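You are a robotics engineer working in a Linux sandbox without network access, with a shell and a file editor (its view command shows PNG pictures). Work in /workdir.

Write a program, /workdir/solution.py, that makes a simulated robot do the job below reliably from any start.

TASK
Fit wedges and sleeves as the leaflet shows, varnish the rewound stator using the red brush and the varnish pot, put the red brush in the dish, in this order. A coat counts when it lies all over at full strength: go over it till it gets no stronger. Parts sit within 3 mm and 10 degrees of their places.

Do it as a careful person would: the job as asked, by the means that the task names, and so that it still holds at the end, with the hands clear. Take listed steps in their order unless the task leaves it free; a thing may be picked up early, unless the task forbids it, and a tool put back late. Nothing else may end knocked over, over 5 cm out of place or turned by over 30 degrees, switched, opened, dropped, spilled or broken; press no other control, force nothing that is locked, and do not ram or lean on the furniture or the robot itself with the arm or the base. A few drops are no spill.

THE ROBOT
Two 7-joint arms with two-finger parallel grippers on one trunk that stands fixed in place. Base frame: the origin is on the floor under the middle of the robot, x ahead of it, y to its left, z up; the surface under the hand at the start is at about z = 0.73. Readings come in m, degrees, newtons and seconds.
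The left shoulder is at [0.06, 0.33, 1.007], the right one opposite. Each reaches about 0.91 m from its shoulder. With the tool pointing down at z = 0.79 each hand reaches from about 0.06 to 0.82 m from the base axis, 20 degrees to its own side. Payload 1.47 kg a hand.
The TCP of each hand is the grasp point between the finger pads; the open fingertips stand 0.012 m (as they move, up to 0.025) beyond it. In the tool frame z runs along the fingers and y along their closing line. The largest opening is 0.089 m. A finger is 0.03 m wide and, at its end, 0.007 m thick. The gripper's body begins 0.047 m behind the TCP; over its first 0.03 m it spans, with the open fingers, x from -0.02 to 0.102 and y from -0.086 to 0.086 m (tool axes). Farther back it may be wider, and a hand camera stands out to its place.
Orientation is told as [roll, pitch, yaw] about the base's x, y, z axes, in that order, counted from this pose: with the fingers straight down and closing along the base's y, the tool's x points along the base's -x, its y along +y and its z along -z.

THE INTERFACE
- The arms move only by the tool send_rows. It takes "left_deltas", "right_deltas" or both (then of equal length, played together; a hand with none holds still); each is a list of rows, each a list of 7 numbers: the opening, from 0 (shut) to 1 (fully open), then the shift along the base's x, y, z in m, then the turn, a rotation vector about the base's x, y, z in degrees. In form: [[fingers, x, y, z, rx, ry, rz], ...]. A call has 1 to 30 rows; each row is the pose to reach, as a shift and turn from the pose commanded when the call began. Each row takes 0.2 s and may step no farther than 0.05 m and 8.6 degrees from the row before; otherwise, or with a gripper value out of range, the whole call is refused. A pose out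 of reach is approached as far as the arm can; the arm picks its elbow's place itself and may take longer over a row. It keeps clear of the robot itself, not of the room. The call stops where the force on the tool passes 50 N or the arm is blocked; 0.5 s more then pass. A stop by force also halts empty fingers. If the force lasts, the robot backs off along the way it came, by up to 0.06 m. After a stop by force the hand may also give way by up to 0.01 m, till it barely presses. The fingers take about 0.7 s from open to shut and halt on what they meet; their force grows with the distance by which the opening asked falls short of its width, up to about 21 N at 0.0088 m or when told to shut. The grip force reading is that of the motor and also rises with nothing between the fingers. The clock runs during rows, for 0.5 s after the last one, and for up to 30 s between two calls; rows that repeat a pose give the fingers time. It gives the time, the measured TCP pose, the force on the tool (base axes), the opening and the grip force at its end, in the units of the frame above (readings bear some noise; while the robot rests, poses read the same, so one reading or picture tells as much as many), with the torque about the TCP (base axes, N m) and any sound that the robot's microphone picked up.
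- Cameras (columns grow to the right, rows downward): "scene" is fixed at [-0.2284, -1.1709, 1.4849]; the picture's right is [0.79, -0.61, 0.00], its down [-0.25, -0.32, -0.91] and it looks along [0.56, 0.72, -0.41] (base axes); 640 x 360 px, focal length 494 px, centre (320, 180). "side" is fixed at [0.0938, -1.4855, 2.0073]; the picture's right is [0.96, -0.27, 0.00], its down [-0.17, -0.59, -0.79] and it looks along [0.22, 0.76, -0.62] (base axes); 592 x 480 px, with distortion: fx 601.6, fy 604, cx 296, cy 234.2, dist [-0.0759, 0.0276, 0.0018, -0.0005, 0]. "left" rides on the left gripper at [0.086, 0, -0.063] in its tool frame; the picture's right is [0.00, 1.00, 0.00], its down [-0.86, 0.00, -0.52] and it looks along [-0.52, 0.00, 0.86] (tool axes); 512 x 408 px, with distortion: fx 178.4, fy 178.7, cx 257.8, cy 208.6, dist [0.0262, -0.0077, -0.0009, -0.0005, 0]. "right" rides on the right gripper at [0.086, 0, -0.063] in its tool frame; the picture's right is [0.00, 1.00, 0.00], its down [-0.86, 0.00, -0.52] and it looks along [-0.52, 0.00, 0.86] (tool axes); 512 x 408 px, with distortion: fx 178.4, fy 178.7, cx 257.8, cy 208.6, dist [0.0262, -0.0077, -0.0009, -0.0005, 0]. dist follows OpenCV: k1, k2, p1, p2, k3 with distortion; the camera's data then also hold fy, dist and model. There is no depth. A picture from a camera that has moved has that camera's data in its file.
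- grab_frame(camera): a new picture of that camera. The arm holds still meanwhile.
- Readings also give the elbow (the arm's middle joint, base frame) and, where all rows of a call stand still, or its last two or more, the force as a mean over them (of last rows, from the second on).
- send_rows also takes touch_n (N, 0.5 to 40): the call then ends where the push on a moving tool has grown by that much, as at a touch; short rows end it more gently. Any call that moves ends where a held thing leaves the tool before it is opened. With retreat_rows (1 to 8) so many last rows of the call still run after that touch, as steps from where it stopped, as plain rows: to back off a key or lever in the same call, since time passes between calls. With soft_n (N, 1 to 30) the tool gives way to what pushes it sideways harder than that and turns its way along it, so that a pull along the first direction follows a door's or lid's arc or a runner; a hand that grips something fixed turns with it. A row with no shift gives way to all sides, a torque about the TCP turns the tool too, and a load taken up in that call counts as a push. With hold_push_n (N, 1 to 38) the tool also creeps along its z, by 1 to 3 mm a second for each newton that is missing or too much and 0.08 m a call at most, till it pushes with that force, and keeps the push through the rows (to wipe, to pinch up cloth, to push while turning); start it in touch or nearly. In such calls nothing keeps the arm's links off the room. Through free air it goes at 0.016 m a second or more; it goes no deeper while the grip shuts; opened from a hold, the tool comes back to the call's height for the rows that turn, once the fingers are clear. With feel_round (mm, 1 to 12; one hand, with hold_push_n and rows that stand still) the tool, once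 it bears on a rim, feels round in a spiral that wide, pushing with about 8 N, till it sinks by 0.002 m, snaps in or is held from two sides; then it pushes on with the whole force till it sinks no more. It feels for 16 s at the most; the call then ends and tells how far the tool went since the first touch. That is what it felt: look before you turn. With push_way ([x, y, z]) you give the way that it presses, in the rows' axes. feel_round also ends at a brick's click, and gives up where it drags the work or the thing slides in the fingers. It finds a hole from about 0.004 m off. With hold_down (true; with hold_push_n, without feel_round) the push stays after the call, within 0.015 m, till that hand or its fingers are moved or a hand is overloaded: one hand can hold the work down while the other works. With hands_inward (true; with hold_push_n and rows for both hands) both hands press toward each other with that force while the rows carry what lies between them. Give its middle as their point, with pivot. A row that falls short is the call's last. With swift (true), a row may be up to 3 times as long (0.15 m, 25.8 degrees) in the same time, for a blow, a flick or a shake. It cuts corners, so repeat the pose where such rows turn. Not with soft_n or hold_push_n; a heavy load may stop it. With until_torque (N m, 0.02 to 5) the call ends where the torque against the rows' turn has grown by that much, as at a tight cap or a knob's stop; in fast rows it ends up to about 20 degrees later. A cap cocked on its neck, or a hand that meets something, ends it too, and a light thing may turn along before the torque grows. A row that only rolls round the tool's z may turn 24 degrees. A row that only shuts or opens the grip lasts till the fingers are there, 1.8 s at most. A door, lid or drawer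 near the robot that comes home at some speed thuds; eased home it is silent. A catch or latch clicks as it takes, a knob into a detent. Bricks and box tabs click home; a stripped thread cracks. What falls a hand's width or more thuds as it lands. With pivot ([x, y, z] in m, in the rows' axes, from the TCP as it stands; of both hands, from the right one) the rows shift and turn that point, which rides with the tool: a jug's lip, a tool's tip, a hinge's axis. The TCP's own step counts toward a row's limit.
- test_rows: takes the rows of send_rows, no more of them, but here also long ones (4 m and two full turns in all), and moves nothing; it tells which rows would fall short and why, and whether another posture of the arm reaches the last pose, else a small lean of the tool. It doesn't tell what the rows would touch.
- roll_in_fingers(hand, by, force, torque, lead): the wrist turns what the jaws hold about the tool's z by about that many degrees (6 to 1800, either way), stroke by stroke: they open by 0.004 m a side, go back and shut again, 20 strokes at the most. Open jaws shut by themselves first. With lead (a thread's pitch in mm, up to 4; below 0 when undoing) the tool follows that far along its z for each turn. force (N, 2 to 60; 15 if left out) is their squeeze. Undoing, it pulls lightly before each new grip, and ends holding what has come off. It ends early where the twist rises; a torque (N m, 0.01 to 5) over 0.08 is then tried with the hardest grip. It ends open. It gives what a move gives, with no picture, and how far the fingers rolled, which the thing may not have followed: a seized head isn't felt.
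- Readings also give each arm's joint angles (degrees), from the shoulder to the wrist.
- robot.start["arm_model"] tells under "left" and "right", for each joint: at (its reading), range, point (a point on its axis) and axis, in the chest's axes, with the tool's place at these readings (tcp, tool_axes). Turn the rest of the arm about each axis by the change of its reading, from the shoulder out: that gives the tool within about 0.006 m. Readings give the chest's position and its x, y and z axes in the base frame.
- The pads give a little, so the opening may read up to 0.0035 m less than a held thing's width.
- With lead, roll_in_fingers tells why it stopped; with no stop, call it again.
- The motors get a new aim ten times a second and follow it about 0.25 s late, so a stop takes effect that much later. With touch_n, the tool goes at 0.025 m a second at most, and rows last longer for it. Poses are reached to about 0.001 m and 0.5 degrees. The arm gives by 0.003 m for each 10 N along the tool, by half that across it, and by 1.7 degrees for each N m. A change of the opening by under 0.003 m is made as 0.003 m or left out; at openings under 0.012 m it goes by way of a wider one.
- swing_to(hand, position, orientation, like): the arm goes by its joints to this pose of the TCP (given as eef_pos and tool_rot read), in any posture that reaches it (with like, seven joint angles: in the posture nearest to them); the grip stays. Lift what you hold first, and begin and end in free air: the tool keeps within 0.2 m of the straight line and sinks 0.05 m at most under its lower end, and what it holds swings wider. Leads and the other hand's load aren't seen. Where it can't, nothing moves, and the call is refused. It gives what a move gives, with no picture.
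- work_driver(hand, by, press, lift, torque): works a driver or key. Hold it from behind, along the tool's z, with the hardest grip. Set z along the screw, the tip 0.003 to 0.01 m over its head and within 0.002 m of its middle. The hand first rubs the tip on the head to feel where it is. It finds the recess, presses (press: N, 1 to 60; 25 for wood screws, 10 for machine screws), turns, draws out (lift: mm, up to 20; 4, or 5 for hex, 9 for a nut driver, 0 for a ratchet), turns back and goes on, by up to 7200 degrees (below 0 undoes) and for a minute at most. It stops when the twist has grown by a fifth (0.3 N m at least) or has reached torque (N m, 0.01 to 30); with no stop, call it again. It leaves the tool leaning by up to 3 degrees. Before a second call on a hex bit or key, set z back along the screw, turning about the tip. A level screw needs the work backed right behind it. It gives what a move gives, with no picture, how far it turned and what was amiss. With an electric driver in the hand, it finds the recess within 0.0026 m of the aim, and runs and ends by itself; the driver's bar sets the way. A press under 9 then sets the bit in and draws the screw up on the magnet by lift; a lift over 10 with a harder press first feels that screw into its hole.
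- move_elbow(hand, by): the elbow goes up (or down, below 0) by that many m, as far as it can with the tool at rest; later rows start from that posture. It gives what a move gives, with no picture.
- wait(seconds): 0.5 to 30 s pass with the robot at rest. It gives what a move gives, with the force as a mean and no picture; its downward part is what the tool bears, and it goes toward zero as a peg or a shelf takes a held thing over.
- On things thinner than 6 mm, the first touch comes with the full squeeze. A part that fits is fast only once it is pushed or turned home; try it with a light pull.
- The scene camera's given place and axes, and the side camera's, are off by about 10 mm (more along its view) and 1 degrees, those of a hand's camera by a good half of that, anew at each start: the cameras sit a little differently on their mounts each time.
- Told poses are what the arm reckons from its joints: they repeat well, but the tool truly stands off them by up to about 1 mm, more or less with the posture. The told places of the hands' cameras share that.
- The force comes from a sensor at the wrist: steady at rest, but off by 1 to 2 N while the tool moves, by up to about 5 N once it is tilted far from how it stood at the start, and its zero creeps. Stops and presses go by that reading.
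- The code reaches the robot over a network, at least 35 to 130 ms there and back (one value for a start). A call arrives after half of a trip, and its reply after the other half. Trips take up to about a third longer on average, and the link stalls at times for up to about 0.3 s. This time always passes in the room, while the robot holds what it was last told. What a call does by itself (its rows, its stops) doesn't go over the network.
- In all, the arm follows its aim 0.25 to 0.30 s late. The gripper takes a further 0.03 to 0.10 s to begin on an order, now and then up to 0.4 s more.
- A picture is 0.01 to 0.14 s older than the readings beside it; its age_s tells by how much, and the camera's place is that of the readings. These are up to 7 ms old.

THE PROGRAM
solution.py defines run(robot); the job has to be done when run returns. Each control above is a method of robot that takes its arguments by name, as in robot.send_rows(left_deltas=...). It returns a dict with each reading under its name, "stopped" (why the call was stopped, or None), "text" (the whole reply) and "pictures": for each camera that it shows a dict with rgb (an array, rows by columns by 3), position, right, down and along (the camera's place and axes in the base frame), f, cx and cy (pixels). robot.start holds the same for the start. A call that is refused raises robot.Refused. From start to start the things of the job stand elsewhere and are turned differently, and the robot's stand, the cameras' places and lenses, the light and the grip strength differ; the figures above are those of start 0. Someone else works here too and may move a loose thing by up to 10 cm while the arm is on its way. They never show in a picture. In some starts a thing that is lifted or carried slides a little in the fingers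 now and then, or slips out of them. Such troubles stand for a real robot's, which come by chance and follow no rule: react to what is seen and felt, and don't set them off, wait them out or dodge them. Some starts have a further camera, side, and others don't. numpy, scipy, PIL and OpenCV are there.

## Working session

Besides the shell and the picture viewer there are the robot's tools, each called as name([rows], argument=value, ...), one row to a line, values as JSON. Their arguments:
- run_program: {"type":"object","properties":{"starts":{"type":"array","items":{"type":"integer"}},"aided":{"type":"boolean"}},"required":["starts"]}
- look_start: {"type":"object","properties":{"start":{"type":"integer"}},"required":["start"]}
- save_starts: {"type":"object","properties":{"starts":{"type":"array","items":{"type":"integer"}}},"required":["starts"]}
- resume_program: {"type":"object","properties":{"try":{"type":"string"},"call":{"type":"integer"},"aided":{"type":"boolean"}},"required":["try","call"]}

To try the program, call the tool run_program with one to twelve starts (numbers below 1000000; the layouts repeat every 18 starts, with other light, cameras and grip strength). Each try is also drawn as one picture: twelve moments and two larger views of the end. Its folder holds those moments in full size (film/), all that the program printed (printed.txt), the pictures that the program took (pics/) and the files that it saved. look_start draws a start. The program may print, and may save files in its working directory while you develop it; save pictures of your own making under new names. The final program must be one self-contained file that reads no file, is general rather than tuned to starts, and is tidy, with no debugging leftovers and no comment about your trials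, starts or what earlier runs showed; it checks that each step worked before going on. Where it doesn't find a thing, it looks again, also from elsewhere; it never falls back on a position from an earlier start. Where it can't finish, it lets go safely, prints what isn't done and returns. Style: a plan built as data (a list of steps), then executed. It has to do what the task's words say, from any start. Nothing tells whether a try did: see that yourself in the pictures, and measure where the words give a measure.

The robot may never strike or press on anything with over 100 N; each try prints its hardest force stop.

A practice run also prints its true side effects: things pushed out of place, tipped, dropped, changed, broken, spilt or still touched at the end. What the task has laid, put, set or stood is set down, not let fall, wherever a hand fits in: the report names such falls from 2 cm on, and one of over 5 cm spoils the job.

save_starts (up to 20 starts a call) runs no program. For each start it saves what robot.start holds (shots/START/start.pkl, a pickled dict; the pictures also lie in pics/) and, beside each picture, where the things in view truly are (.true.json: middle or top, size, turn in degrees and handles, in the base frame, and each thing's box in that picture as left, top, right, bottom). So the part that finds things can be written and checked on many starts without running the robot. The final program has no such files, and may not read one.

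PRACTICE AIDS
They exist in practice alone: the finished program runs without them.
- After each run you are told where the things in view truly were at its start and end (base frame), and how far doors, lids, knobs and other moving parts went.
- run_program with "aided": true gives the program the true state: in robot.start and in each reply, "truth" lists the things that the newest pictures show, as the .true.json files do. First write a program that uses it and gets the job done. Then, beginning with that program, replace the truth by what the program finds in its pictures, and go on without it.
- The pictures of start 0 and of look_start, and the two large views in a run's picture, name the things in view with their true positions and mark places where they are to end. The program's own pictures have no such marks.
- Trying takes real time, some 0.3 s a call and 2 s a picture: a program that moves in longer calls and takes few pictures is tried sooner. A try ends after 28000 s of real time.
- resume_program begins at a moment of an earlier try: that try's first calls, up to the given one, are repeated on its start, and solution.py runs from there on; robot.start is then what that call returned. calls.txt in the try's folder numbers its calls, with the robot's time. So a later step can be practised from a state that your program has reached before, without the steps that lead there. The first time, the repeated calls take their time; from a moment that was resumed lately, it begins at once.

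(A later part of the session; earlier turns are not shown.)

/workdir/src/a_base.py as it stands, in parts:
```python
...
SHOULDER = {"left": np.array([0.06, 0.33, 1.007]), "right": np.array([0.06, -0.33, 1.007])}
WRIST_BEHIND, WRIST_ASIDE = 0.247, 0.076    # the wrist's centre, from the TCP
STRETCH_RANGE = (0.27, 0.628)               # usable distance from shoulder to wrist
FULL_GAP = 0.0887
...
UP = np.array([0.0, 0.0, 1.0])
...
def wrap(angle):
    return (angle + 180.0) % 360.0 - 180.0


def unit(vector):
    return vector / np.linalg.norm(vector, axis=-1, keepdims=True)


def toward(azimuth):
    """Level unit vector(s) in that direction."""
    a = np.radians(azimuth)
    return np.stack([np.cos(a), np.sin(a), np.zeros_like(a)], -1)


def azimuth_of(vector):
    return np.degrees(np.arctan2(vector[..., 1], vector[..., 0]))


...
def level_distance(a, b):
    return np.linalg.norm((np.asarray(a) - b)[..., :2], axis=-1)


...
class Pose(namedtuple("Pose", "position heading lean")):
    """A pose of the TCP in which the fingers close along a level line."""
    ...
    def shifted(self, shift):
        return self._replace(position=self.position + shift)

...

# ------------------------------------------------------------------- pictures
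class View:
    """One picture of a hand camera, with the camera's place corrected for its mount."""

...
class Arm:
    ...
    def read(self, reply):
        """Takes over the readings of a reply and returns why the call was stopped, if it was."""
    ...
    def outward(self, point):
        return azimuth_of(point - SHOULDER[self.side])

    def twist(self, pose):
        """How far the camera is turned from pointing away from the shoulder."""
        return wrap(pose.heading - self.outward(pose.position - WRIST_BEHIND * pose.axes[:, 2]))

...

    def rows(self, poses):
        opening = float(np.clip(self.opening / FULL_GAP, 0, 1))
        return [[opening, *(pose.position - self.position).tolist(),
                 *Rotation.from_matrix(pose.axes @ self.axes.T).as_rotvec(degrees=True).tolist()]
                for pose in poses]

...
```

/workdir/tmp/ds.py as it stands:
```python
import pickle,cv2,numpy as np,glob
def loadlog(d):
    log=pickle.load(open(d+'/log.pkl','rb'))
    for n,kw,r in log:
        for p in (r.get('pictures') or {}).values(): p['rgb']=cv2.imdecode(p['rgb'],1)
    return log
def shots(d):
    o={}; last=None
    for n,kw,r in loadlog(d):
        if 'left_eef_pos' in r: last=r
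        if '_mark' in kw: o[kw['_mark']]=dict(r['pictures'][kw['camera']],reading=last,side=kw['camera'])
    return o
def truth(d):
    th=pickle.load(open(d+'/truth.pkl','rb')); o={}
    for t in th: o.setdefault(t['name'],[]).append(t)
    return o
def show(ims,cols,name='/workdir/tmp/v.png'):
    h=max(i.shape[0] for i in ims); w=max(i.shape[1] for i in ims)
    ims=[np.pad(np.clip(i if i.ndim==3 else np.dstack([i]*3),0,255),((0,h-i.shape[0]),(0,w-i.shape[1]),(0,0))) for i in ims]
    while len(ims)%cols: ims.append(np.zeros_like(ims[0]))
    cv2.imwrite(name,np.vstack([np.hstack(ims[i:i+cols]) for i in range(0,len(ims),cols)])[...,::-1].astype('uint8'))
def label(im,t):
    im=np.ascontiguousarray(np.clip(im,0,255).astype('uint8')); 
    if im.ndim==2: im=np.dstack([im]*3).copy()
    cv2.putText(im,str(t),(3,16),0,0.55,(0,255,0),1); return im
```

run_program(starts=[0,2,3,5,6,7,8,9,12,13,16,17], aided=true)

```text
start 0: the program ran to its end; ended at 79 s after 68 calls; force stops 0; side effects: none; picture: runs/016_start0/film.png
truly, at the start (base frame, m): slot wedge middle [0.538, 0.231, 0.768], turned 0.0 degrees; slot wedge middle [0.538, 0.195, 0.768], turned 0.0 degrees; slot wedge middle [0.578, 0.231, 0.768], turned 0.0 degrees; yellow sleeve middle [0.4, 0.249, 0.761], turned -90.0 degrees; blue sleeve middle [0.4, 0.177, 0.761], turned -90.0 degrees; yellow sleeve middle [0.4, 0.213, 0.761], turned -90.0 degrees; blue sleeve middle [0.4, 0.141, 0.761], turned -90.0 degrees; red brush middle [0.381, -0.341, 0.737], turned 135.0 degrees; rewound stator middle [0.454, -0.025, 0.812], turned -162.0 degrees; varnish pot middle [0.621, -0.261, 0.761], turned -121.0 degrees; dish top [0.6, -0.409, 0.734], turned -106.0 degrees
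truly, at the end (base frame, m): slot wedge middle [0.492, 0.231, 0.768], turned 0.0 degrees; slot wedge middle [0.492, 0.195, 0.768], turned 0.0 degrees; slot wedge middle [0.492, 0.159, 0.768], turned 0.0 degrees; slot wedge middle [0.538, 0.231, 0.768], turned 0.0 degrees; slot wedge middle [0.538, 0.195, 0.768], turned 0.0 degrees; slot wedge middle [0.538, 0.159, 0.768], turned 0.0 degrees; slot wedge middle [0.578, 0.231, 0.768], turned 0.0 degrees; slot wedge middle [0.578, 0.195, 0.768], turned 0.0 degrees; slot wedge middle [0.572, 0.159, 0.768], turned 0.0 degrees; yellow sleeve middle [0.4, 0.249, 0.761], turned -90.0 degrees; blue sleeve middle [0.4, 0.177, 0.761], turned -90.0 degrees; yellow sleeve middle [0.4, 0.213, 0.761], turned -90.0 degrees; blue sleeve middle [0.4, 0.141, 0.761], turned -90.0 degrees; red brush middle [0.381, -0.341, 0.737], turned 135.0 degrees; rewound stator middle [0.454, -0.025, 0.812], turned -162.0 degrees; varnish pot middle [0.621, -0.261, 0.761], turned -121.0 degrees

start 2: the program ran to its end; ended at 80 s after 65 calls; force stops 0; side effects: none; picture: runs/016_start2/film.png
truly, at the start (base frame, m): slot wedge middle [0.642, 0.381, 0.768], turned 0.0 degrees; slot wedge middle [0.642, 0.345, 0.768], turned 0.0 degrees; slot wedge middle [0.642, 0.309, 0.768], turned 0.0 degrees; slot wedge middle [0.688, 0.381, 0.768], turned 0.0 degrees; slot wedge middle [0.688, 0.345, 0.768], turned 0.0 degrees; slot wedge middle [0.688, 0.309, 0.768], turned 0.0 degrees; slot wedge middle [0.728, 0.381, 0.768], turned 0.0 degrees; slot wedge middle [0.728, 0.345, 0.768], turned 0.0 degrees; slot wedge middle [0.722, 0.309, 0.768], turned 0.0 degrees; yellow sleeve middle [0.55, 0.399, 0.761], turned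 -90.0 degrees; blue sleeve middle [0.55, 0.327, 0.761], turned -90.0 degrees; yellow sleeve middle [0.55, 0.363, 0.761], turned -90.0 degrees; blue sleeve middle [0.55, 0.291, 0.761], turned -90.0 degrees; red brush middle [0.495, -0.122, 0.737], turned 100.0 degrees; rewound stator middle [0.648, 0.148, 0.812], turned 100.0 degrees; varnish pot middle [0.83, -0.099, 0.761], turned 83.0 degrees
truly, at the end (base frame, m): slot wedge middle [0.642, 0.381, 0.768], turned 0.0 degrees; slot wedge middle [0.642, 0.345, 0.768], turned 0.0 degrees; slot wedge middle [0.642, 0.309, 0.768], turned 0.0 degrees; slot wedge middle [0.688, 0.381, 0.768], turned 0.0 degrees; slot wedge middle [0.688, 0.345, 0.768], turned 0.0 degrees; slot wedge middle [0.688, 0.309, 0.768], turned 0.0 degrees; slot wedge middle [0.728, 0.381, 0.768], turned 0.0 degrees; slot wedge middle [0.728, 0.345, 0.768], turned 0.0 degrees; slot wedge middle [0.722, 0.309, 0.768], turned 0.0 degrees; yellow sleeve middle [0.55, 0.399, 0.761], turned -90.0 degrees; blue sleeve middle [0.55, 0.327, 0.761], turned -90.0 degrees; yellow sleeve middle [0.55, 0.363, 0.761], turned -90.0 degrees; blue sleeve middle [0.55, 0.291, 0.761], turned -90.0 degrees; red brush middle [0.495, -0.122, 0.737], turned 100.0 degrees; rewound stator middle [0.648, 0.148, 0.812], turned 100.0 degrees; varnish pot middle [0.83, -0.099, 0.761], turned 83.0 degrees
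Traceback (most recent call last):
  File "solution.py", line 271, in run
    try: _run(REC)
         ~~~~^^^^^
  File "solution.py", line 244, in run
    t=g(n)[0]; P=np.array(t.get('centre',t.get('top')))
      ~~~~^^^
IndexError: list index out of range

start 3: the program ran to its end; ended at 80 s after 65 calls; force stops 0; side effects: none; picture: runs/016_start3/film.png
truly, at the start (base frame, m): slot wedge middle [0.592, 0.381, 0.768], turned 0.0 degrees; slot wedge middle [0.592, 0.345, 0.768], turned 0.0 degrees; slot wedge middle [0.592, 0.309, 0.768], turned 0.0 degrees; slot wedge middle [0.638, 0.381, 0.768], turned 0.0 degrees; slot wedge middle [0.638, 0.345, 0.768], turned 0.0 degrees; slot wedge middle [0.638, 0.309, 0.768], turned 0.0 degrees; slot wedge middle [0.678, 0.381, 0.768], turned 0.0 degrees; slot wedge middle [0.678, 0.345, 0.768], turned 0.0 degrees; slot wedge middle [0.672, 0.309, 0.768], turned 0.0 degrees; yellow sleeve middle [0.5, 0.399, 0.761], turned -90.0 degrees; blue sleeve middle [0.5, 0.327, 0.761], turned -90.0 degrees; yellow sleeve middle [0.5, 0.363, 0.761], turned -90.0 degrees; blue sleeve middle [0.5, 0.291, 0.761], turned -90.0 degrees; red brush middle [0.536, -0.098, 0.737], turned 71.0 degrees; rewound stator middle [0.657, 0.174, 0.812], turned -179.0 degrees; varnish pot middle [0.666, -0.105, 0.761], turned 18.0 degrees
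truly, at the end (base frame, m): slot wedge middle [0.592, 0.381, 0.768], turned 0.0 degrees; slot wedge middle [0.592, 0.345, 0.768], turned 0.0 degrees; slot wedge middle [0.592, 0.309, 0.768], turned 0.0 degrees; slot wedge middle [0.638, 0.381, 0.768], turned 0.0 degrees; slot wedge middle [0.638, 0.345, 0.768], turned 0.0 degrees; slot wedge middle [0.638, 0.309, 0.768], turned 0.0 degrees; slot wedge middle [0.678, 0.381, 0.768], turned 0.0 degrees; slot wedge middle [0.678, 0.345, 0.768], turned 0.0 degrees; slot wedge middle [0.672, 0.309, 0.768], turned 0.0 degrees; yellow sleeve middle [0.5, 0.399, 0.761], turned -90.0 degrees; blue sleeve middle [0.5, 0.327, 0.761], turned -90.0 degrees; yellow sleeve middle [0.5, 0.363, 0.761], turned -90.0 degrees; blue sleeve middle [0.5, 0.291, 0.761], turned -90.0 degrees; red brush middle [0.536, -0.098, 0.737], turned 71.0 degrees; rewound stator middle [0.657, 0.174, 0.812], turned -179.0 degrees; varnish pot middle [0.666, -0.105, 0.761], turned 18.0 degrees
Traceback (most recent call last):
  File "solution.py", line 271, in run
    try: _run(REC)
         ~~~~^^^^^
  File "solution.py", line 244, in run
    t=g(n)[0]; P=np.array(t.get('centre',t.get('top')))
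      ~~~~^^^
IndexError: list index out of range

start 5: the program ran to its end; ended at 80 s after 68 calls; force stops 0; side effects: none; picture: runs/016_start5/film.png
truly, at the start (base frame, m): slot wedge middle [0.588, 0.181, 0.768], turned 0.0 degrees; slot wedge middle [0.588, 0.145, 0.768], turned 0.0 degrees; slot wedge middle [0.588, 0.109, 0.768], turned 0.0 degrees; slot wedge middle [0.628, 0.181, 0.768], turned 0.0 degrees; slot wedge middle [0.628, 0.145, 0.768], turned 0.0 degrees; yellow sleeve middle [0.45, 0.199, 0.761], turned -90.0 degrees; blue sleeve middle [0.45, 0.127, 0.761], turned -90.0 degrees; yellow sleeve middle [0.45, 0.163, 0.761], turned -90.0 degrees; blue sleeve middle [0.45, 0.091, 0.761], turned -90.0 degrees; red brush middle [0.359, 0.047, 0.737], turned -96.0 degrees; rewound stator middle [0.611, -0.036, 0.812], turned 106.0 degrees; varnish pot middle [0.413, -0.356, 0.761], turned -16.0 degrees; dish top [0.633, -0.392, 0.734], turned -66.0 degrees
truly, at the end (base frame, m): slot wedge middle [0.542, 0.181, 0.768], turned 0.0 degrees; slot wedge middle [0.542, 0.145, 0.768], turned 0.0 degrees; slot wedge middle [0.542, 0.109, 0.768], turned 0.0 degrees; slot wedge middle [0.588, 0.181, 0.768], turned 0.0 degrees; slot wedge middle [0.588, 0.145, 0.768], turned 0.0 degrees; slot wedge middle [0.588, 0.109, 0.768], turned 0.0 degrees; slot wedge middle [0.628, 0.181, 0.768], turned 0.0 degrees; slot wedge middle [0.628, 0.145, 0.768], turned 0.0 degrees; slot wedge middle [0.622, 0.109, 0.768], turned 0.0 degrees; yellow sleeve middle [0.45, 0.199, 0.761], turned -90.0 degrees; blue sleeve middle [0.45, 0.127, 0.761], turned -90.0 degrees; yellow sleeve middle [0.45, 0.163, 0.761], turned -90.0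 degrees; blue sleeve middle [0.45, 0.091, 0.761], turned -90.0 degrees; red brush middle [0.359, 0.047, 0.737], turned -96.0 degrees; rewound stator middle [0.611, -0.036, 0.812], turned 106.0 degrees; varnish pot middle [0.413, -0.356, 0.761], turned -16.0 degrees

start 6: the program ran to its end; ended at 81 s after 68 calls; force stops 0; side effects: none; picture: runs/016_start6/film.png
truly, at the start (base frame, m): slot wedge middle [0.592, 0.159, 0.768], turned 0.0 degrees; slot wedge middle [0.638, 0.231, 0.768], turned 0.0 degrees; slot wedge middle [0.638, 0.195, 0.768], turned 0.0 degrees; slot wedge middle [0.638, 0.159, 0.768], turned 0.0 degrees; slot wedge middle [0.678, 0.231, 0.768], turned 0.0 degrees; slot wedge middle [0.678, 0.195, 0.768], turned 0.0 degrees; yellow sleeve middle [0.5, 0.249, 0.761], turned -90.0 degrees; blue sleeve middle [0.5, 0.177, 0.761], turned -90.0 degrees; yellow sleeve middle [0.5, 0.213, 0.761], turned -90.0 degrees; blue sleeve middle [0.5, 0.141, 0.761], turned -90.0 degrees; red brush middle [0.467, -0.247, 0.737], turned 116.0 degrees; rewound stator middle [0.547, 0.007, 0.812], turned 88.0 degrees; varnish pot middle [0.609, -0.286, 0.761], turned -139.0 degrees; dish top [0.742, -0.282, 0.734], turned 2.0 degrees
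truly, at the end (base frame, m): slot wedge middle [0.592, 0.231, 0.768], turned 0.0 degrees; slot wedge middle [0.592, 0.195, 0.768], turned 0.0 degrees; slot wedge middle [0.592, 0.159, 0.768], turned 0.0 degrees; slot wedge middle [0.638, 0.231, 0.768], turned 0.0 degrees; slot wedge middle [0.638, 0.195, 0.768], turned 0.0 degrees; slot wedge middle [0.638, 0.159, 0.768], turned 0.0 degrees; slot wedge middle [0.678, 0.231, 0.768], turned 0.0 degrees; slot wedge middle [0.678, 0.195, 0.768], turned 0.0 degrees; slot wedge middle [0.672, 0.159, 0.768], turned 0.0 degrees; yellow sleeve middle [0.5, 0.249, 0.761], turned -90.0 degrees; blue sleeve middle [0.5, 0.177, 0.761], turned -90.0 degrees; yellow sleeve middle [0.5, 0.213, 0.761], turned -90.0 degrees; blue sleeve middle [0.5, 0.141, 0.761], turned -90.0 degrees; red brush middle [0.467, -0.247, 0.737], turned 116.0 degrees; rewound stator middle [0.547, 0.007, 0.812], turned 88.0 degrees; varnish pot middle [0.609, -0.286, 0.761], turned -139.0 degrees

start 7: the program ran to its end; ended at 80 s after 65 calls; force stops 0; side effects: none; picture: runs/016_start7/film.png
truly, at the start (base frame, m): slot wedge middle [0.542, 0.331, 0.768], turned 0.0 degrees; slot wedge middle [0.542, 0.295, 0.768], turned 0.0 degrees; slot wedge middle [0.542, 0.259, 0.768], turned 0.0 degrees; slot wedge middle [0.588, 0.331, 0.768], turned 0.0 degrees; slot wedge middle [0.588, 0.295, 0.768], turned 0.0 degrees; slot wedge middle [0.588, 0.259, 0.768], turned 0.0 degrees; slot wedge middle [0.628, 0.331, 0.768], turned 0.0 degrees; slot wedge middle [0.628, 0.295, 0.768], turned 0.0 degrees; slot wedge middle [0.622, 0.259, 0.768], turned 0.0 degrees; yellow sleeve middle [0.45, 0.349, 0.761], turned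 -90.0 degrees; blue sleeve middle [0.45, 0.277, 0.761], turned -90.0 degrees; yellow sleeve middle [0.45, 0.313, 0.761], turned -90.0 degrees; blue sleeve middle [0.45, 0.241, 0.761], turned -90.0 degrees; red brush middle [0.521, -0.087, 0.737], turned -177.0 degrees; rewound stator middle [0.525, 0.076, 0.812], turned -95.0 degrees; varnish pot middle [0.716, -0.191, 0.761], turned -44.0 degrees
truly, at the end (base frame, m): slot wedge middle [0.542, 0.331, 0.768], turned 0.0 degrees; slot wedge middle [0.542, 0.295, 0.768], turned 0.0 degrees; slot wedge middle [0.542, 0.259, 0.768], turned 0.0 degrees; slot wedge middle [0.588, 0.331, 0.768], turned 0.0 degrees; slot wedge middle [0.588, 0.295, 0.768], turned 0.0 degrees; slot wedge middle [0.588, 0.259, 0.768], turned 0.0 degrees; slot wedge middle [0.628, 0.331, 0.768], turned 0.0 degrees; slot wedge middle [0.628, 0.295, 0.768], turned 0.0 degrees; slot wedge middle [0.622, 0.259, 0.768], turned 0.0 degrees; yellow sleeve middle [0.45, 0.349, 0.761], turned -90.0 degrees; blue sleeve middle [0.45, 0.277, 0.761], turned -90.0 degrees; yellow sleeve middle [0.45, 0.313, 0.761], turned -90.0 degrees; blue sleeve middle [0.45, 0.241, 0.761], turned -90.0 degrees; red brush middle [0.521, -0.087, 0.737], turned -177.0 degrees; rewound stator middle [0.525, 0.076, 0.812], turned -95.0 degrees; varnish pot middle [0.716, -0.191, 0.761], turned -44.0 degrees
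Traceback (most recent call last):
  File "solution.py", line 271, in run
    try: _run(REC)
         ~~~~^^^^^
  File "solution.py", line 244, in run
    t=g(n)[0]; P=np.array(t.get('centre',t.get('top')))
      ~~~~^^^
IndexError: list index out of range

start 8: the program ran to its end; ended at 80 s after 68 calls; force stops 0; side effects: none; picture: runs/016_start8/film.png
truly, at the start (base frame, m): slot wedge middle [0.642, 0.281, 0.768], turned 0.0 degrees; slot wedge middle [0.688, 0.281, 0.768], turned 0.0 degrees; slot wedge middle [0.688, 0.245, 0.768], turned 0.0 degrees; slot wedge middle [0.688, 0.209, 0.768], turned 0.0 degrees; slot wedge middle [0.728, 0.281, 0.768], turned 0.0 degrees; slot wedge middle [0.728, 0.245, 0.768], turned 0.0 degrees; yellow sleeve middle [0.55, 0.299, 0.761], turned -90.0 degrees; blue sleeve middle [0.55, 0.227, 0.761], turned -90.0 degrees; yellow sleeve middle [0.55, 0.263, 0.761], turned -90.0 degrees; blue sleeve middle [0.55, 0.191, 0.761], turned -90.0 degrees; red brush middle [0.588, -0.297, 0.737], turned -84.0 degrees; rewound stator middle [0.542, 0.005, 0.812], turned -173.0 degrees; varnish pot middle [0.783, -0.2, 0.761], turned 165.0 degrees; dish top [0.74, -0.353, 0.734], turned -114.0 degrees
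truly, at the end (base frame, m): slot wedge middle [0.642, 0.281, 0.768], turned 0.0 degrees; slot wedge middle [0.642, 0.245, 0.768], turned 0.0 degrees; slot wedge middle [0.642, 0.209, 0.768], turned 0.0 degrees; slot wedge middle [0.688, 0.281, 0.768], turned 0.0 degrees; slot wedge middle [0.688, 0.245, 0.768], turned 0.0 degrees; slot wedge middle [0.688, 0.209, 0.768], turned 0.0 degrees; slot wedge middle [0.728, 0.281, 0.768], turned 0.0 degrees; slot wedge middle [0.728, 0.245, 0.768], turned 0.0 degrees; slot wedge middle [0.722, 0.209, 0.768], turned 0.0 degrees; yellow sleeve middle [0.55, 0.299, 0.761], turned -90.0 degrees; blue sleeve middle [0.55, 0.227, 0.761], turned -90.0 degrees; yellow sleeve middle [0.55, 0.263, 0.761], turned -90.0 degrees; blue sleeve middle [0.55, 0.191, 0.761], turned -90.0 degrees; red brush middle [0.588, -0.297, 0.737], turned -84.0 degrees; rewound stator middle [0.542, 0.005, 0.812], turned -173.0 degrees; varnish pot middle [0.783, -0.2, 0.761], turned 165.0 degrees

start 9: the program ran to its end; ended at 81 s after 68 calls; force stops 0; side effects: none; picture: runs/016_start9/film.png
truly, at the start (base frame, m): slot wedge middle [0.592, 0.231, 0.768], turned 0.0 degrees; slot wedge middle [0.592, 0.195, 0.768], turned 0.0 degrees; slot wedge middle [0.592, 0.159, 0.768], turned 0.0 degrees; slot wedge middle [0.638, 0.231, 0.768], turned 0.0 degrees; slot wedge middle [0.638, 0.195, 0.768], turned 0.0 degrees; slot wedge middle [0.638, 0.159, 0.768], turned 0.0 degrees; slot wedge middle [0.678, 0.231, 0.768], turned 0.0 degrees; slot wedge middle [0.678, 0.195, 0.768], turned 0.0 degrees; yellow sleeve middle [0.5, 0.249, 0.761], turned -90.0 degrees; blue sleeve middle [0.5, 0.177, 0.761], turned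 -90.0 degrees; yellow sleeve middle [0.5, 0.213, 0.761], turned -90.0 degrees; blue sleeve middle [0.5, 0.141, 0.761], turned -90.0 degrees; red brush middle [0.441, -0.225, 0.738], turned 58.0 degrees; rewound stator middle [0.637, -0.05, 0.812], turned -16.0 degrees; varnish pot middle [0.598, -0.255, 0.761], turned -162.0 degrees; dish top [0.65, -0.425, 0.734], turned -90.0 degrees
truly, at the end (base frame, m): slot wedge middle [0.592, 0.231, 0.768], turned 0.0 degrees; slot wedge middle [0.592, 0.195, 0.768], turned 0.0 degrees; slot wedge middle [0.592, 0.159, 0.768], turned 0.0 degrees; slot wedge middle [0.638, 0.231, 0.768], turned 0.0 degrees; slot wedge middle [0.638, 0.195, 0.768], turned 0.0 degrees; slot wedge middle [0.638, 0.159, 0.768], turned 0.0 degrees; slot wedge middle [0.678, 0.231, 0.768], turned 0.0 degrees; slot wedge middle [0.678, 0.195, 0.768], turned 0.0 degrees; slot wedge middle [0.672, 0.159, 0.768], turned 0.0 degrees; yellow sleeve middle [0.5, 0.249, 0.761], turned -90.0 degrees; blue sleeve middle [0.5, 0.177, 0.761], turned -90.0 degrees; yellow sleeve middle [0.5, 0.213, 0.761], turned -90.0 degrees; blue sleeve middle [0.5, 0.141, 0.761], turned -90.0 degrees; red brush middle [0.441, -0.225, 0.738], turned 58.0 degrees; rewound stator middle [0.637, -0.05, 0.812], turned -16.0 degrees; varnish pot middle [0.598, -0.255, 0.761], turned -162.0 degrees

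start 12: the program ran to its end; ended at 78 s after 68 calls; force stops 0; side effects: none; picture: runs/016_start12/film.png
truly, at the start (base frame, m): slot wedge middle [0.588, 0.181, 0.768], turned 0.0 degrees; slot wedge middle [0.588, 0.145, 0.768], turned 0.0 degrees; slot wedge middle [0.588, 0.109, 0.768], turned 0.0 degrees; slot wedge middle [0.628, 0.181, 0.768], turned 0.0 degrees; slot wedge middle [0.628, 0.145, 0.768], turned 0.0 degrees; slot wedge middle [0.622, 0.109, 0.768], turned 0.0 degrees; yellow sleeve middle [0.45, 0.199, 0.761], turned -90.0 degrees; blue sleeve middle [0.45, 0.127, 0.761], turned -90.0 degrees; yellow sleeve middle [0.45, 0.163, 0.761], turned -90.0 degrees; blue sleeve middle [0.45, 0.091, 0.761], turned -90.0 degrees; red brush middle [0.508, -0.292, 0.737], turned 64.0 degrees; rewound stator middle [0.457, -0.029, 0.812], turned 94.0 degrees; varnish pot middle [0.642, -0.346, 0.761], turned 83.0 degrees; dish top [0.619, -0.466, 0.734], turned -93.0 degrees
truly, at the end (base frame, m): slot wedge middle [0.542, 0.181, 0.768], turned 0.0 degrees; slot wedge middle [0.542, 0.145, 0.768], turned 0.0 degrees; slot wedge middle [0.542, 0.109, 0.768], turned 0.0 degrees; slot wedge middle [0.588, 0.181, 0.768], turned 0.0 degrees; slot wedge middle [0.588, 0.145, 0.768], turned 0.0 degrees; slot wedge middle [0.588, 0.109, 0.768], turned 0.0 degrees; slot wedge middle [0.628, 0.181, 0.768], turned 0.0 degrees; slot wedge middle [0.628, 0.145, 0.768], turned 0.0 degrees; slot wedge middle [0.622, 0.109, 0.768], turned 0.0 degrees; yellow sleeve middle [0.45, 0.199, 0.761], turned -90.0 degrees; blue sleeve middle [0.45, 0.127, 0.761], turned -90.0 degrees; yellow sleeve middle [0.45, 0.163, 0.761], turned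 -90.0 degrees; blue sleeve middle [0.45, 0.091, 0.761], turned -90.0 degrees; red brush middle [0.508, -0.292, 0.737], turned 64.0 degrees; rewound stator middle [0.457, -0.029, 0.812], turned 94.0 degrees; varnish pot middle [0.642, -0.346, 0.761], turned 83.0 degrees

start 13: the program ran to its end; ended at 73 s after 65 calls; force stops 0; side effects: none; picture: runs/016_start13/film.png
truly, at the start (base frame, m): slot wedge middle [0.492, 0.281, 0.768], turned 0.0 degrees; slot wedge middle [0.492, 0.245, 0.768], turned 0.0 degrees; slot wedge middle [0.492, 0.209, 0.768], turned 0.0 degrees; slot wedge middle [0.538, 0.281, 0.768], turned 0.0 degrees; slot wedge middle [0.538, 0.245, 0.768], turned 0.0 degrees; slot wedge middle [0.538, 0.209, 0.768], turned 0.0 degrees; slot wedge middle [0.578, 0.281, 0.768], turned 0.0 degrees; slot wedge middle [0.578, 0.245, 0.768], turned 0.0 degrees; slot wedge middle [0.572, 0.209, 0.768], turned 0.0 degrees; yellow sleeve middle [0.4, 0.299, 0.761], turned -90.0 degrees; blue sleeve middle [0.4, 0.227, 0.761], turned -90.0 degrees; yellow sleeve middle [0.4, 0.263, 0.761], turned -90.0 degrees; blue sleeve middle [0.4, 0.191, 0.761], turned -90.0 degrees; red brush middle [0.317, 0.061, 0.737], turned -89.0 degrees; rewound stator middle [0.526, -0.006, 0.812], turned -95.0 degrees; varnish pot middle [0.63, -0.203, 0.761], turned -72.0 degrees
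truly, at the end (base frame, m): slot wedge middle [0.492, 0.281, 0.768], turned 0.0 degrees; slot wedge middle [0.492, 0.245, 0.768], turned 0.0 degrees; slot wedge middle [0.492, 0.209, 0.768], turned 0.0 degrees; slot wedge middle [0.538, 0.281, 0.768], turned 0.0 degrees; slot wedge middle [0.538, 0.245, 0.768], turned 0.0 degrees; slot wedge middle [0.538, 0.209, 0.768], turned 0.0 degrees; slot wedge middle [0.578, 0.281, 0.768], turned 0.0 degrees; slot wedge middle [0.578, 0.245, 0.768], turned 0.0 degrees; slot wedge middle [0.572, 0.209, 0.768], turned 0.0 degrees; yellow sleeve middle [0.4, 0.299, 0.761], turned -90.0 degrees; blue sleeve middle [0.4, 0.227, 0.761], turned -90.0 degrees; yellow sleeve middle [0.4, 0.263, 0.761], turned -90.0 degrees; blue sleeve middle [0.4, 0.191, 0.761], turned -90.0 degrees; red brush middle [0.317, 0.061, 0.737], turned -89.0 degrees; rewound stator middle [0.526, -0.006, 0.812], turned -95.0 degrees; varnish pot middle [0.63, -0.203, 0.761], turned -72.0 degrees
Traceback (most recent call last):
  File "solution.py", line 271, in run
    try: _run(REC)
         ~~~~^^^^^
  File "solution.py", line 244, in run
    t=g(n)[0]; P=np.array(t.get('centre',t.get('top')))
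      ~~~~^^^
IndexError: list index out of range

start 16: the program ran to its end; ended at 39 s after 35 calls; force stops 0; side effects: none; picture: runs/016_start16/film.png
truly, at the start (base frame, m): slot wedge middle [0.542, 0.181, 0.768], turned 0.0 degrees; slot wedge middle [0.542, 0.145, 0.768], turned 0.0 degrees; slot wedge middle [0.542, 0.109, 0.768], turned 0.0 degrees; slot wedge middle [0.588, 0.181, 0.768], turned 0.0 degrees; slot wedge middle [0.588, 0.145, 0.768], turned 0.0 degrees; slot wedge middle [0.588, 0.109, 0.768], turned 0.0 degrees; slot wedge middle [0.628, 0.181, 0.768], turned 0.0 degrees; slot wedge middle [0.628, 0.145, 0.768], turned 0.0 degrees; slot wedge middle [0.622, 0.109, 0.768], turned 0.0 degrees; yellow sleeve middle [0.45, 0.199, 0.761], turned -90.0 degrees; blue sleeve middle [0.45, 0.127, 0.761], turned -90.0 degrees; yellow sleeve middle [0.45, 0.163, 0.761], turned -90.0 degrees; blue sleeve middle [0.45, 0.091, 0.761], turned -90.0 degrees; red brush middle [0.478, -0.283, 0.737], turned 0.0 degrees; rewound stator middle [0.604, -0.104, 0.812], turned -115.0 degrees; varnish pot middle [0.713, -0.327, 0.761], turned -171.0 degrees
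truly, at the end (base frame, m): slot wedge middle [0.542, 0.181, 0.768], turned 0.0 degrees; slot wedge middle [0.542, 0.145, 0.768], turned 0.0 degrees; slot wedge middle [0.542, 0.109, 0.768], turned 0.0 degrees; slot wedge middle [0.622, 0.109, 0.768], turned 0.0 degrees; yellow sleeve middle [0.45, 0.199, 0.761], turned -90.0 degrees; blue sleeve middle [0.45, 0.127, 0.761], turned -90.0 degrees; yellow sleeve middle [0.45, 0.163, 0.761], turned -90.0 degrees; blue sleeve middle [0.45, 0.091, 0.761], turned -90.0 degrees; red brush middle [0.478, -0.283, 0.737], turned 0.0 degrees; rewound stator middle [0.604, -0.104, 0.812], turned -115.0 degrees; varnish pot middle [0.713, -0.327, 0.761], turned -171.0 degrees; dish top [0.544, -0.445, 0.734], turned -93.0 degrees; drip sheet middle [0.555, -0.09, 0.732], turned -90.0 degrees; dish middle [0.544, -0.445, 0.738], turned -93.0 degrees; leaflet middle [0.912, -0.118, 0.863], turned -92.0 degrees
lc3 err 0.1184 0.59 0 [43.4, -0.8, 8.0, 137.9, 81.1, -9.1, -71.7]
lc4 err 0.0092 0.521 66 [50.0, 65.7, 29.5, 24.8, 128.9, -81.8, -107.3]
   [call 32 stopped: stopped in row 9 (left hand): the arm was blocked; the commanded pose is now the measured one]
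lc5 stopped in row 9 (left hand): the arm was blocked; the commanded pose is now the measured one
lc5 err 0.0393 0.627 106 [33.7, 73.9, 90.9, 29.8, 86.2, -88.3, -58.5]
Traceback (most recent call last):
  File "solution.py", line 271, in run
    try: _run(REC)
         ~~~~^^^^^
  File "solution.py", line 235, in run
    shot(L,cam(L,[0.55,0.30,1.10],70,25),'ls2')
    ~~~~^^^^^^^^^^^^^^^^^^^^^^^^^^^^^^^^^^^^^^^
  File "solution.py", line 216, in shot
    try: A.move(pose)
         ~~~~~~^^^^^^
  File "solution.py", line 193, in move
    stopped = self.send(self.rows(poses[:count]))
  File "solution.py", line 184, in send
    return self.read(self.robot.send_rows(**{self.side + "_deltas": rows}, **options))
                     ~~~~~~~~~~~~~~~~~~~~^^^^^^^^^^^^^^^^^^^^^^^^^^^^^^^^^^^^^^^^^^^^
  File "solution.py", line 260, in g
    r=f(**kw); s.log.append((n,kw,s._strip(r)))
Refused: row 1 steps farther than a row can; nothing moved

start 17: the program ran to its end; ended at 77 s after 68 calls; force stops 0; side effects: none; picture: runs/016_start17/film.png
truly, at the start (base frame, m): slot wedge middle [0.638, 0.231, 0.768], turned 0.0 degrees; slot wedge middle [0.638, 0.195, 0.768], turned 0.0 degrees; slot wedge middle [0.638, 0.159, 0.768], turned 0.0 degrees; slot wedge middle [0.678, 0.231, 0.768], turned 0.0 degrees; slot wedge middle [0.678, 0.195, 0.768], turned 0.0 degrees; yellow sleeve middle [0.5, 0.249, 0.761], turned -90.0 degrees; blue sleeve middle [0.5, 0.177, 0.761], turned -90.0 degrees; yellow sleeve middle [0.5, 0.213, 0.761], turned -90.0 degrees; blue sleeve middle [0.5, 0.141, 0.761], turned -90.0 degrees; red brush middle [0.548, -0.274, 0.737], turned -153.0 degrees; rewound stator middle [0.661, -0.004, 0.812], turned -2.0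 degrees; varnish pot middle [0.707, -0.26, 0.761], turned -170.0 degrees; dish top [0.644, -0.427, 0.734], turned -69.0 degrees
truly, at the end (base frame, m): slot wedge middle [0.592, 0.231, 0.768], turned 0.0 degrees; slot wedge middle [0.592, 0.195, 0.768], turned 0.0 degrees; slot wedge middle [0.592, 0.159, 0.768], turned 0.0 degrees; slot wedge middle [0.638, 0.231, 0.768], turned 0.0 degrees; slot wedge middle [0.638, 0.195, 0.768], turned 0.0 degrees; slot wedge middle [0.638, 0.159, 0.768], turned 0.0 degrees; slot wedge middle [0.678, 0.231, 0.768], turned 0.0 degrees; slot wedge middle [0.678, 0.195, 0.768], turned 0.0 degrees; slot wedge middle [0.672, 0.159, 0.768], turned 0.0 degrees; yellow sleeve middle [0.5, 0.249, 0.761], turned -90.0 degrees; blue sleeve middle [0.5, 0.177, 0.761], turned -90.0 degrees; yellow sleeve middle [0.5, 0.213, 0.761], turned -90.0 degrees; blue sleeve middle [0.5, 0.141, 0.761], turned -90.0 degrees; red brush middle [0.548, -0.274, 0.737], turned -153.0 degrees; rewound stator middle [0.661, -0.004, 0.812], turned -2.0 degrees; varnish pot middle [0.707, -0.26, 0.761], turned -170.0 degrees
```

```bash
cd /workdir
cd tmp; python - <<'E'
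from ds import *
log=loadlog('../runs/016_start16')
for i,(n,kw,r) in enumerate(log):
    if n=='send_rows' and 'left_deltas' in kw and len(kw['left_deltas'])>1: print(i,r['left_eef_pos'],r['left_tool_rot'],r['left_joint angles'],r['left_elbow'],[l for l in r['text'].split('\n') if 'short' in l or 'stop' in l])
for d in sorted(glob.glob('../runs/01[56]_*')):
    s=shots(d)
    print(d[-8:],*[np.array(s[k]['reading'][s[k]['side']+'_joint angles']).round().astype(int) for k in('lc2','lc3','rc1','rc2') if k in s])
E
```

```text
11 [0.5029, 0.1027, 1.0863] [0.1, -0.1, 15.2] [28.0, 4.0, -0.8, 92.7, -0.1, 83.4, -137.5] [0.1252, 0.2969, 1.2959] []
14 [0.5599, 0.0907, 1.0563] [0.1, 25.2, 79.2] [20.9, 11.8, -6.1, 91.4, 27.2, 76.6, -92.2] [0.1659, 0.2959, 1.2831] []
17 [0.6144, -0.0478, 0.9396] [-0.1, 5.0, 40.8] [32.7, 46.8, -0.2, 53.0, 5.0, 81.5, -107.5] [0.2701, 0.1951, 1.1692] []
20 [0.5938, -0.0002, 0.937] [0.1, 24.8, 91.3] [28.2, 24.3, -3.6, 94.6, 29.8, 53.7, -80.1] [0.21, 0.2543, 1.253] []
23 [0.4657, 0.0036, 0.9448] [0.0, 45.0, 141.6] [43.4, -0.9, 8.0, 138.0, 81.2, -9.1, -71.8] [0.0899, 0.292, 1.301] []
26 [0.466, 0.0034, 0.9445] [0.0, 45.0, 141.5] [43.4, -0.8, 8.0, 137.9, 81.1, -9.1, -71.7] [0.0899, 0.292, 1.301] ["left hand out of reach, approached as far as the arm can: row 1 (row 1: the arm can't take that pose from this posture; short by 0.02 m and 8.0 degrees)"]
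29 [0.4935, -0.1114, 0.9355] [2.5, 26.5, -169.9] [50.0, 65.7, 29.5, 24.8, 128.9, -81.8, -107.3] [0.224, 0.0951, 1.0858] []
32 [0.5172, -0.108, 0.9302] [19.5, 0.8, -121.6] [33.7, 73.9, 90.9, 29.8, 86.2, -88.3, -58.5] [0.2649, 0.1299, 1.089] ['stops so far: 1', 'stopped in row 9 (left hand): the arm was blocked; the commanded pose is now the measured one']
5_start1 [ 42 -21   5 163  47  -9 -37] [  0  20  41 101 -15  64  10] [ 28 -24 -10 164 -58  -8  45] [ 80  13 -50 114  12  53  -9]
_start11 [ 51   6 -16 132  65  -6 -57] [ 41  51 -34  52  26  83 -10] [ 17   8   3 132 -48  -7  42] [ 10  48  32  60 -24  73  10]
6_start0 [ 38 -44  20 176  52   3 -35] [ -3   4  46 119  -3  58   2] [ 60 -60 -41 177 -75  22  46] [112 -18 -70 130 -22  53  17]
_start12 [ 42 -37  10 175  34  -3 -23] [ 12   7  30 115  -4  59   3] [ 40 -51 -18 180 -42   6  26] [ 73  -6 -36 130  -4  50   4]
_start13 [ 39 -29   3 171  20  -8 -15] [ 18  12  19 108  -4  61   3] [ 34 -31  -7 172 -27  -5  20] [ 59   5 -24 119   3  51  -2]
_start16 [ 43  -1   8 138  81  -9 -72] [ 43  -1   8 138  81  -9 -72]
_start17 [ 63  -1 -22 141  62 -10 -54] [23 37 10 70 -7 73  4] [  5  -3  11 143 -64 -10  55] [ 37  28 -11  88   6  60  -4]
6_start2 [ 24 -15   0 160  29 -11 -24] [ -8  25  30  93 -13  66   9] [  9  12  22 126 -66  -4  57] [ 21  54  39  51 -32  78  12]
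6_start3 [ 20 -17   2 162  28 -11 -22] [ -9  22  27  96 -11  65   7] [ 10  16  25 121 -64   0  55] [ 22  54  40  52 -32  78  12]
6_start5 [ 62  -5 -16 146  63 -11 -55] [22 32 15 80 -9 70  5] [ 14 -11   0 151 -69 -10  58] [ 52  20 -27 101  11  56  -8]
6_start6 [ 41 -21   6 163  54 -10 -42] [ -7  22  46 102 -17  64  12] [ 28 -20  -4 163 -40 -10  31] [ 69  15 -38 109  11  54  -8]
6_start7 [ 28 -45  13 178  34   1 -22] [ -1   3  30 119  -2  59   1] [ 36 -18  -4 161 -39 -10  31] [ 75  17 -36 106  12  55  -8]
6_start8 [ 35 -27   4 170  17  -8 -13] [ 18  13  16 106  -4  61   3] [ 30 -22  -5 165 -38  -9  30] [ 73  14 -40 111  11  54  -7]
6_start9 [ 70   0 -23 138  75  -9 -66] [31 38  5 69 -3 74  2] [ -5 -11  15 150 -74 -13  64] [ 51  21 -29 100  12  57  -8]
```

View /workdir/runs/016_start16/film.png

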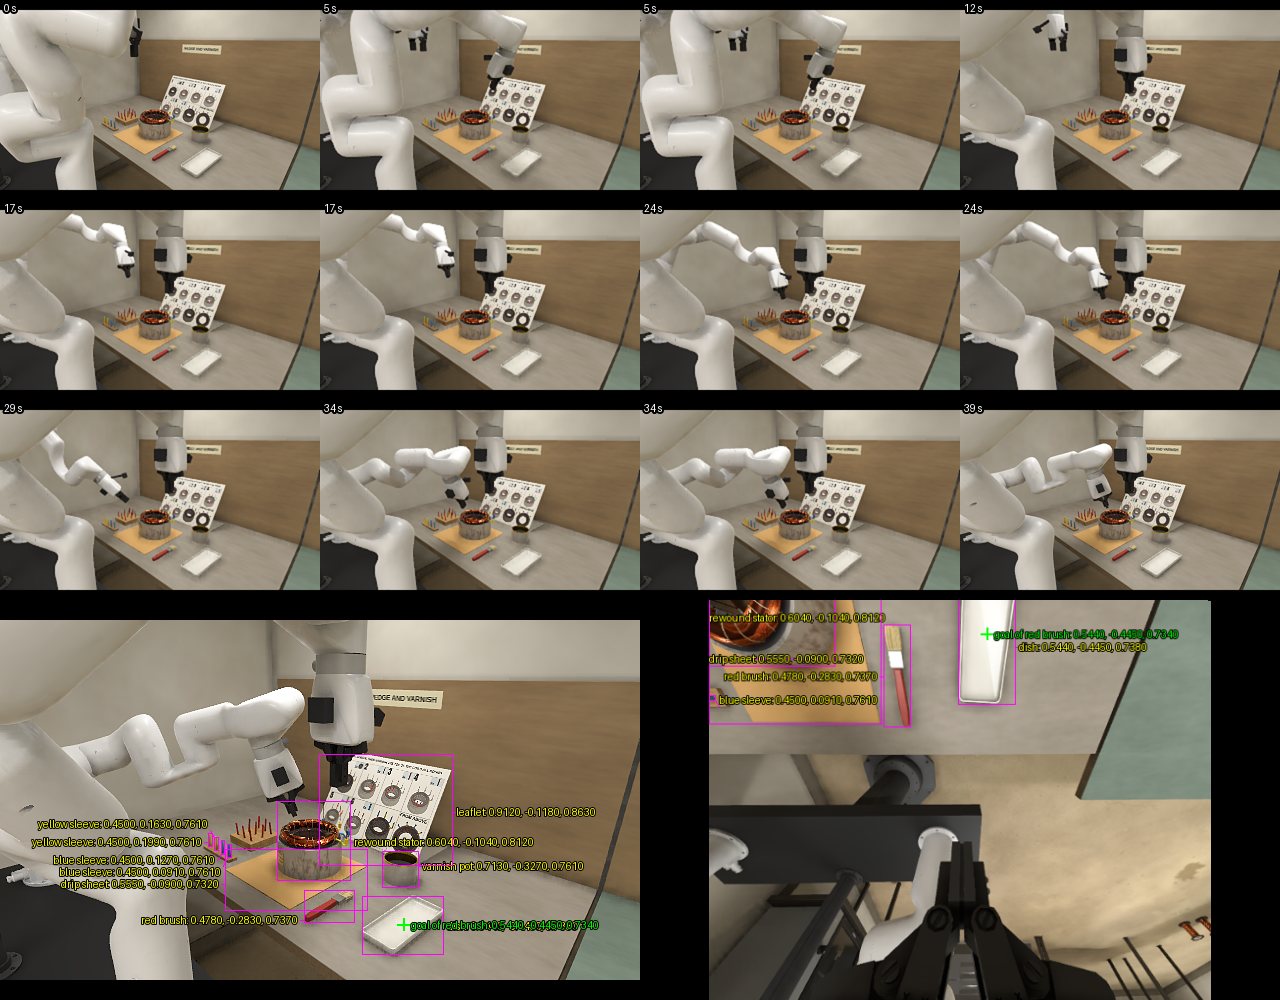

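```bash
cd /workdir/src; python - <<'E'
s=open('a_base.py').read()
old=s[s.index("    def twist(self, pose):"):s.index("    def rows(self, poses):")]
new='''    def posture(self, pose):
        """How the arm stands at this pose with its elbow up."""
        shoulder, axes = SHOULDER[self.side], pose.axes
        along = axes[:, 2]
        behind = pose.position - WRIST_BEHIND * along - shoulder
        forearm = toward(azimuth_of(behind))
        for _ in range(4):
            across = unit(forearm - (forearm @ along) * along + 1e-9)
            wrist = behind - WRIST_ASIDE * across
            stretch = np.linalg.norm(wrist)
            fold = np.arccos(np.clip((stretch ** 2 + FOREARM ** 2 - UPPER_ARM ** 2) / (2 * stretch * FOREARM), -1, 1))
            slope = np.arcsin(wrist[2] / stretch) - fold - np.radians(FOREARM_KINK)
            forearm = np.cos(slope) * toward(azimuth_of(wrist)) + np.sin(slope) * UP
        bend = np.degrees(np.arccos(np.clip(forearm @ along, -1, 1)))
        under = np.cross(np.cross(UP, forearm), forearm)
        swivel = np.degrees(np.arccos(np.clip(unit(under) @ unit(along - (forearm @ along) * forearm + 1e-9), -1, 1)))
        return Posture(stretch, bend, swivel, np.degrees(np.arctan2(across @ axes[:, 1], across @ axes[:, 0])))

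    def slack(self, pose):
        """How far the pose is from the arm's limits: about 1 where it is easy, below 0 where it is out of bounds."""
        stretch, bend, swivel, twist = self.posture(pose)
        return min((STRETCH_RANGE[1] - stretch) / 0.04, (stretch - STRETCH_RANGE[0]) / 0.06,
                   (bend - 22) / 20, (115 - swivel) / 30, (150 - abs(twist)) / 30)

    def within_reach(self, pose):
        """The pose, drawn toward the shoulder as far as needed."""
        while (self.posture(pose).stretch > STRETCH_RANGE[1]
               and level_distance(pose.position, SHOULDER[self.side]) > 0.3):
            pose = pose.shifted(-0.004 * toward(self.outward(pose.position)))
        return pose

    def path(self, start, end, row_shift=ROW_SHIFT):
        """Poses, one for each row, from `start` to `end`; the wrist turns the way its joint allows."""
        turn = wrap(end.heading - start.heading)
        turn += 360.0 * np.round((self.posture(end).twist - self.posture(start).twist - turn) / 360.0)
        tilt, shift = end.lean - start.lean, end.position - start.position
        count = int(max(np.linalg.norm(shift) / row_shift, np.hypot(turn, tilt) / self.ROW_TURN)) + 1
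        return [Pose(start.position + t * shift, start.heading + t * turn, start.lean + t * tilt)
                for t in np.arange(1, count + 1) / count]

'''
s=s.replace(old,new)
s=s.replace("STRETCH_RANGE = (0.27, 0.628) ","UPPER_ARM, FOREARM, FOREARM_KINK = 0.2977, 0.3512, 12.75\nSTRETCH_RANGE = (0.24, 0.632) ")
s=s.replace('''

# ------------------------------------------------------------------- pictures''','''

# Distance from shoulder to wrist, and the angles of the wrist's three joints.
Posture = namedtuple("Posture", "stretch bend swivel twist")


# ------------------------------------------------------------------- pictures''')
open('a_base.py','w').write(s)
E
cd ../tmp; cat > k1.py <<'E'
import sys; sys.path.insert(0,'../src')
from ds import *
from a_base import *
class Fake: pass
rows=[]
for d in sorted(glob.glob('../runs/01[56]_*')):
    if d.endswith('16'): continue
    for k,p in shots(d).items():
        f=Fake(); f.start=p['reading']; A=Arm(f,p['side']); q=p['reading'][p['side']+'_joint angles']; P=A.posture(A.pose)
        rows.append((k,*P,abs(q[4]),q[5],q[6]*(1 if p['side']=='left' else -1),q[3]))
for k in dict.fromkeys(r[0] for r in rows):
    a=np.array([r[1:] for r in rows if r[0]==k]); f=lambda x:f'{x.min():5.0f}..{x.max():4.0f}'
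    print(k.ljust(4),'stretch',f(a[:,0]*1000),'j4',f(a[:,7]),'bend',f(a[:,1]),'j6-bend',f(a[:,5]-a[:,1]),'swivel',f(a[:,2]),'j5',f(a[:,4]),'twist',f(a[:,3]),'j7-tw',f(wrap(a[:,6]-a[:,3])))
E
python k1.py
```

```text
rs0  stretch   481.. 482 j4   107.. 108 bend    82..  82 j6-bend     0..   1 swivel     0..   0 j5     3..  12 twist   139.. 139 j7-tw   -11..  -2
rs1  stretch   482.. 484 j4   107.. 107 bend    74..  75 j6-bend    -1..   0 swivel    26..  26 j5    24..  26 twist    94..  95 j7-tw    -1..  -0
rs2  stretch   394.. 398 j4   128.. 128 bend    34..  35 j6-bend    -0..   1 swivel     0..   0 j5     2..  12 twist    -1..   1 j7-tw    -9..  -1
ls0  stretch   533.. 535 j4    92..  93 bend    83..  84 j6-bend    -0..   0 swivel     0..   0 j5     1..   4 twist  -138..-137 j7-tw    -3..  -1
ls1  stretch   535.. 537 j4    90..  91 bend    76..  76 j6-bend     2..   7 swivel    25..  26 j5    29..  40 twist   -91.. -91 j7-tw    -9..  -2
lc0  stretch   499.. 626 j4    52.. 103 bend    64..  81 j6-bend     0..   6 swivel     5..   6 j5     9..  32 twist  -111..-107 j7-tw   -15..  -3
lc1  stretch   380.. 568 j4    80.. 132 bend    48..  57 j6-bend    -1..   9 swivel    27..  32 j5    28..  48 twist   -89.. -76 j7-tw   -10..   3
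lc2  stretch   213.. 476 j4   132.. 178 bend    10..  17 j6-bend   -22.. -14 swivel     0..  71 j5    17..  75 twist  -180.. 180 j7-tw  -106.. 168
lc3  stretch   436.. 627 j4    52.. 119 bend    58..  80 j6-bend    -0..   3 swivel     0..   0 j5     2..  26 twist    -0..   0 j7-tw   -10..  12
lc4  stretch   381.. 567 j4    82.. 133 bend    48..  57 j6-bend    -5..   3 swivel    27..  32 j5    15..  38 twist    76..  89 j7-tw   -25..   5
lc5  stretch   499.. 626 j4    51.. 102 bend    64..  81 j6-bend    -0..   6 swivel     5..   5 j5     1..  35 twist   107.. 110 j7-tw   -15..  16
ls2  stretch   448.. 450 j4   116.. 118 bend    67..  67 j6-bend    -6..   1 swivel    27..  27 j5     3..  28 twist    97..  98 j7-tw   -23..   0
lr0  stretch   405.. 552 j4    85.. 126 bend    57..  67 j6-bend    -0..   6 swivel     0..   0 j5     0..  30 twist    69..  70 j7-tw   -17..   6
lr1  stretch   230.. 367 j4   134.. 162 bend    29..  35 j6-bend     0..   2 swivel     0..   0 j5     0..  22 twist    -1..   1 j7-tw   -16..   9
lr2  stretch   406.. 552 j4    85.. 126 bend    58..  67 j6-bend    -0..   4 swivel     0..   0 j5     0..  25 twist   -69.. -69 j7-tw   -15..   5
rc0  stretch   433.. 629 j4    51.. 119 bend    59..  77 j6-bend    -0..   6 swivel    20..  23 j5    20..  39 twist  -101.. -87 j7-tw    -9..  -0
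rc1  stretch   128.. 527 j4   121.. 180 bend     7..  18 j6-bend   -23..  10 swivel     0..  60 j5    27..  75 twist  -180.. 180 j7-tw   -71.. 154
rc2  stretch   382.. 628 j4    51.. 130 bend    49..  74 j6-bend     0..   4 swivel     0..   0 j5     3..  32 twist    -0..   0 j7-tw   -17..   9
rc3  stretch   432.. 629 j4    51.. 119 bend    59..  78 j6-bend    -1..   5 swivel    20..  24 j5    18..  36 twist    87.. 101 j7-tw   -43..   8
rb   stretch   181.. 350 j4   139.. 170 bend    36..  70 j6-bend    -4..   8 swivel    25..  29 j5     2..  38 twist    64..  76 j7-tw   -55..  -2
rp   stretch   195.. 571 j4    80.. 170 bend    36..  60 j6-bend    -4..  10 swivel    21..  29 j5     2..  50 twist    50..  71 j7-tw   -51..  14
rd   stretch   332.. 455 j4   113.. 140 bend    36..  39 j6-bend    -4..   8 swivel    26..  29 j5     4..  45 twist    58..  65 j7-tw   -55..   8
```

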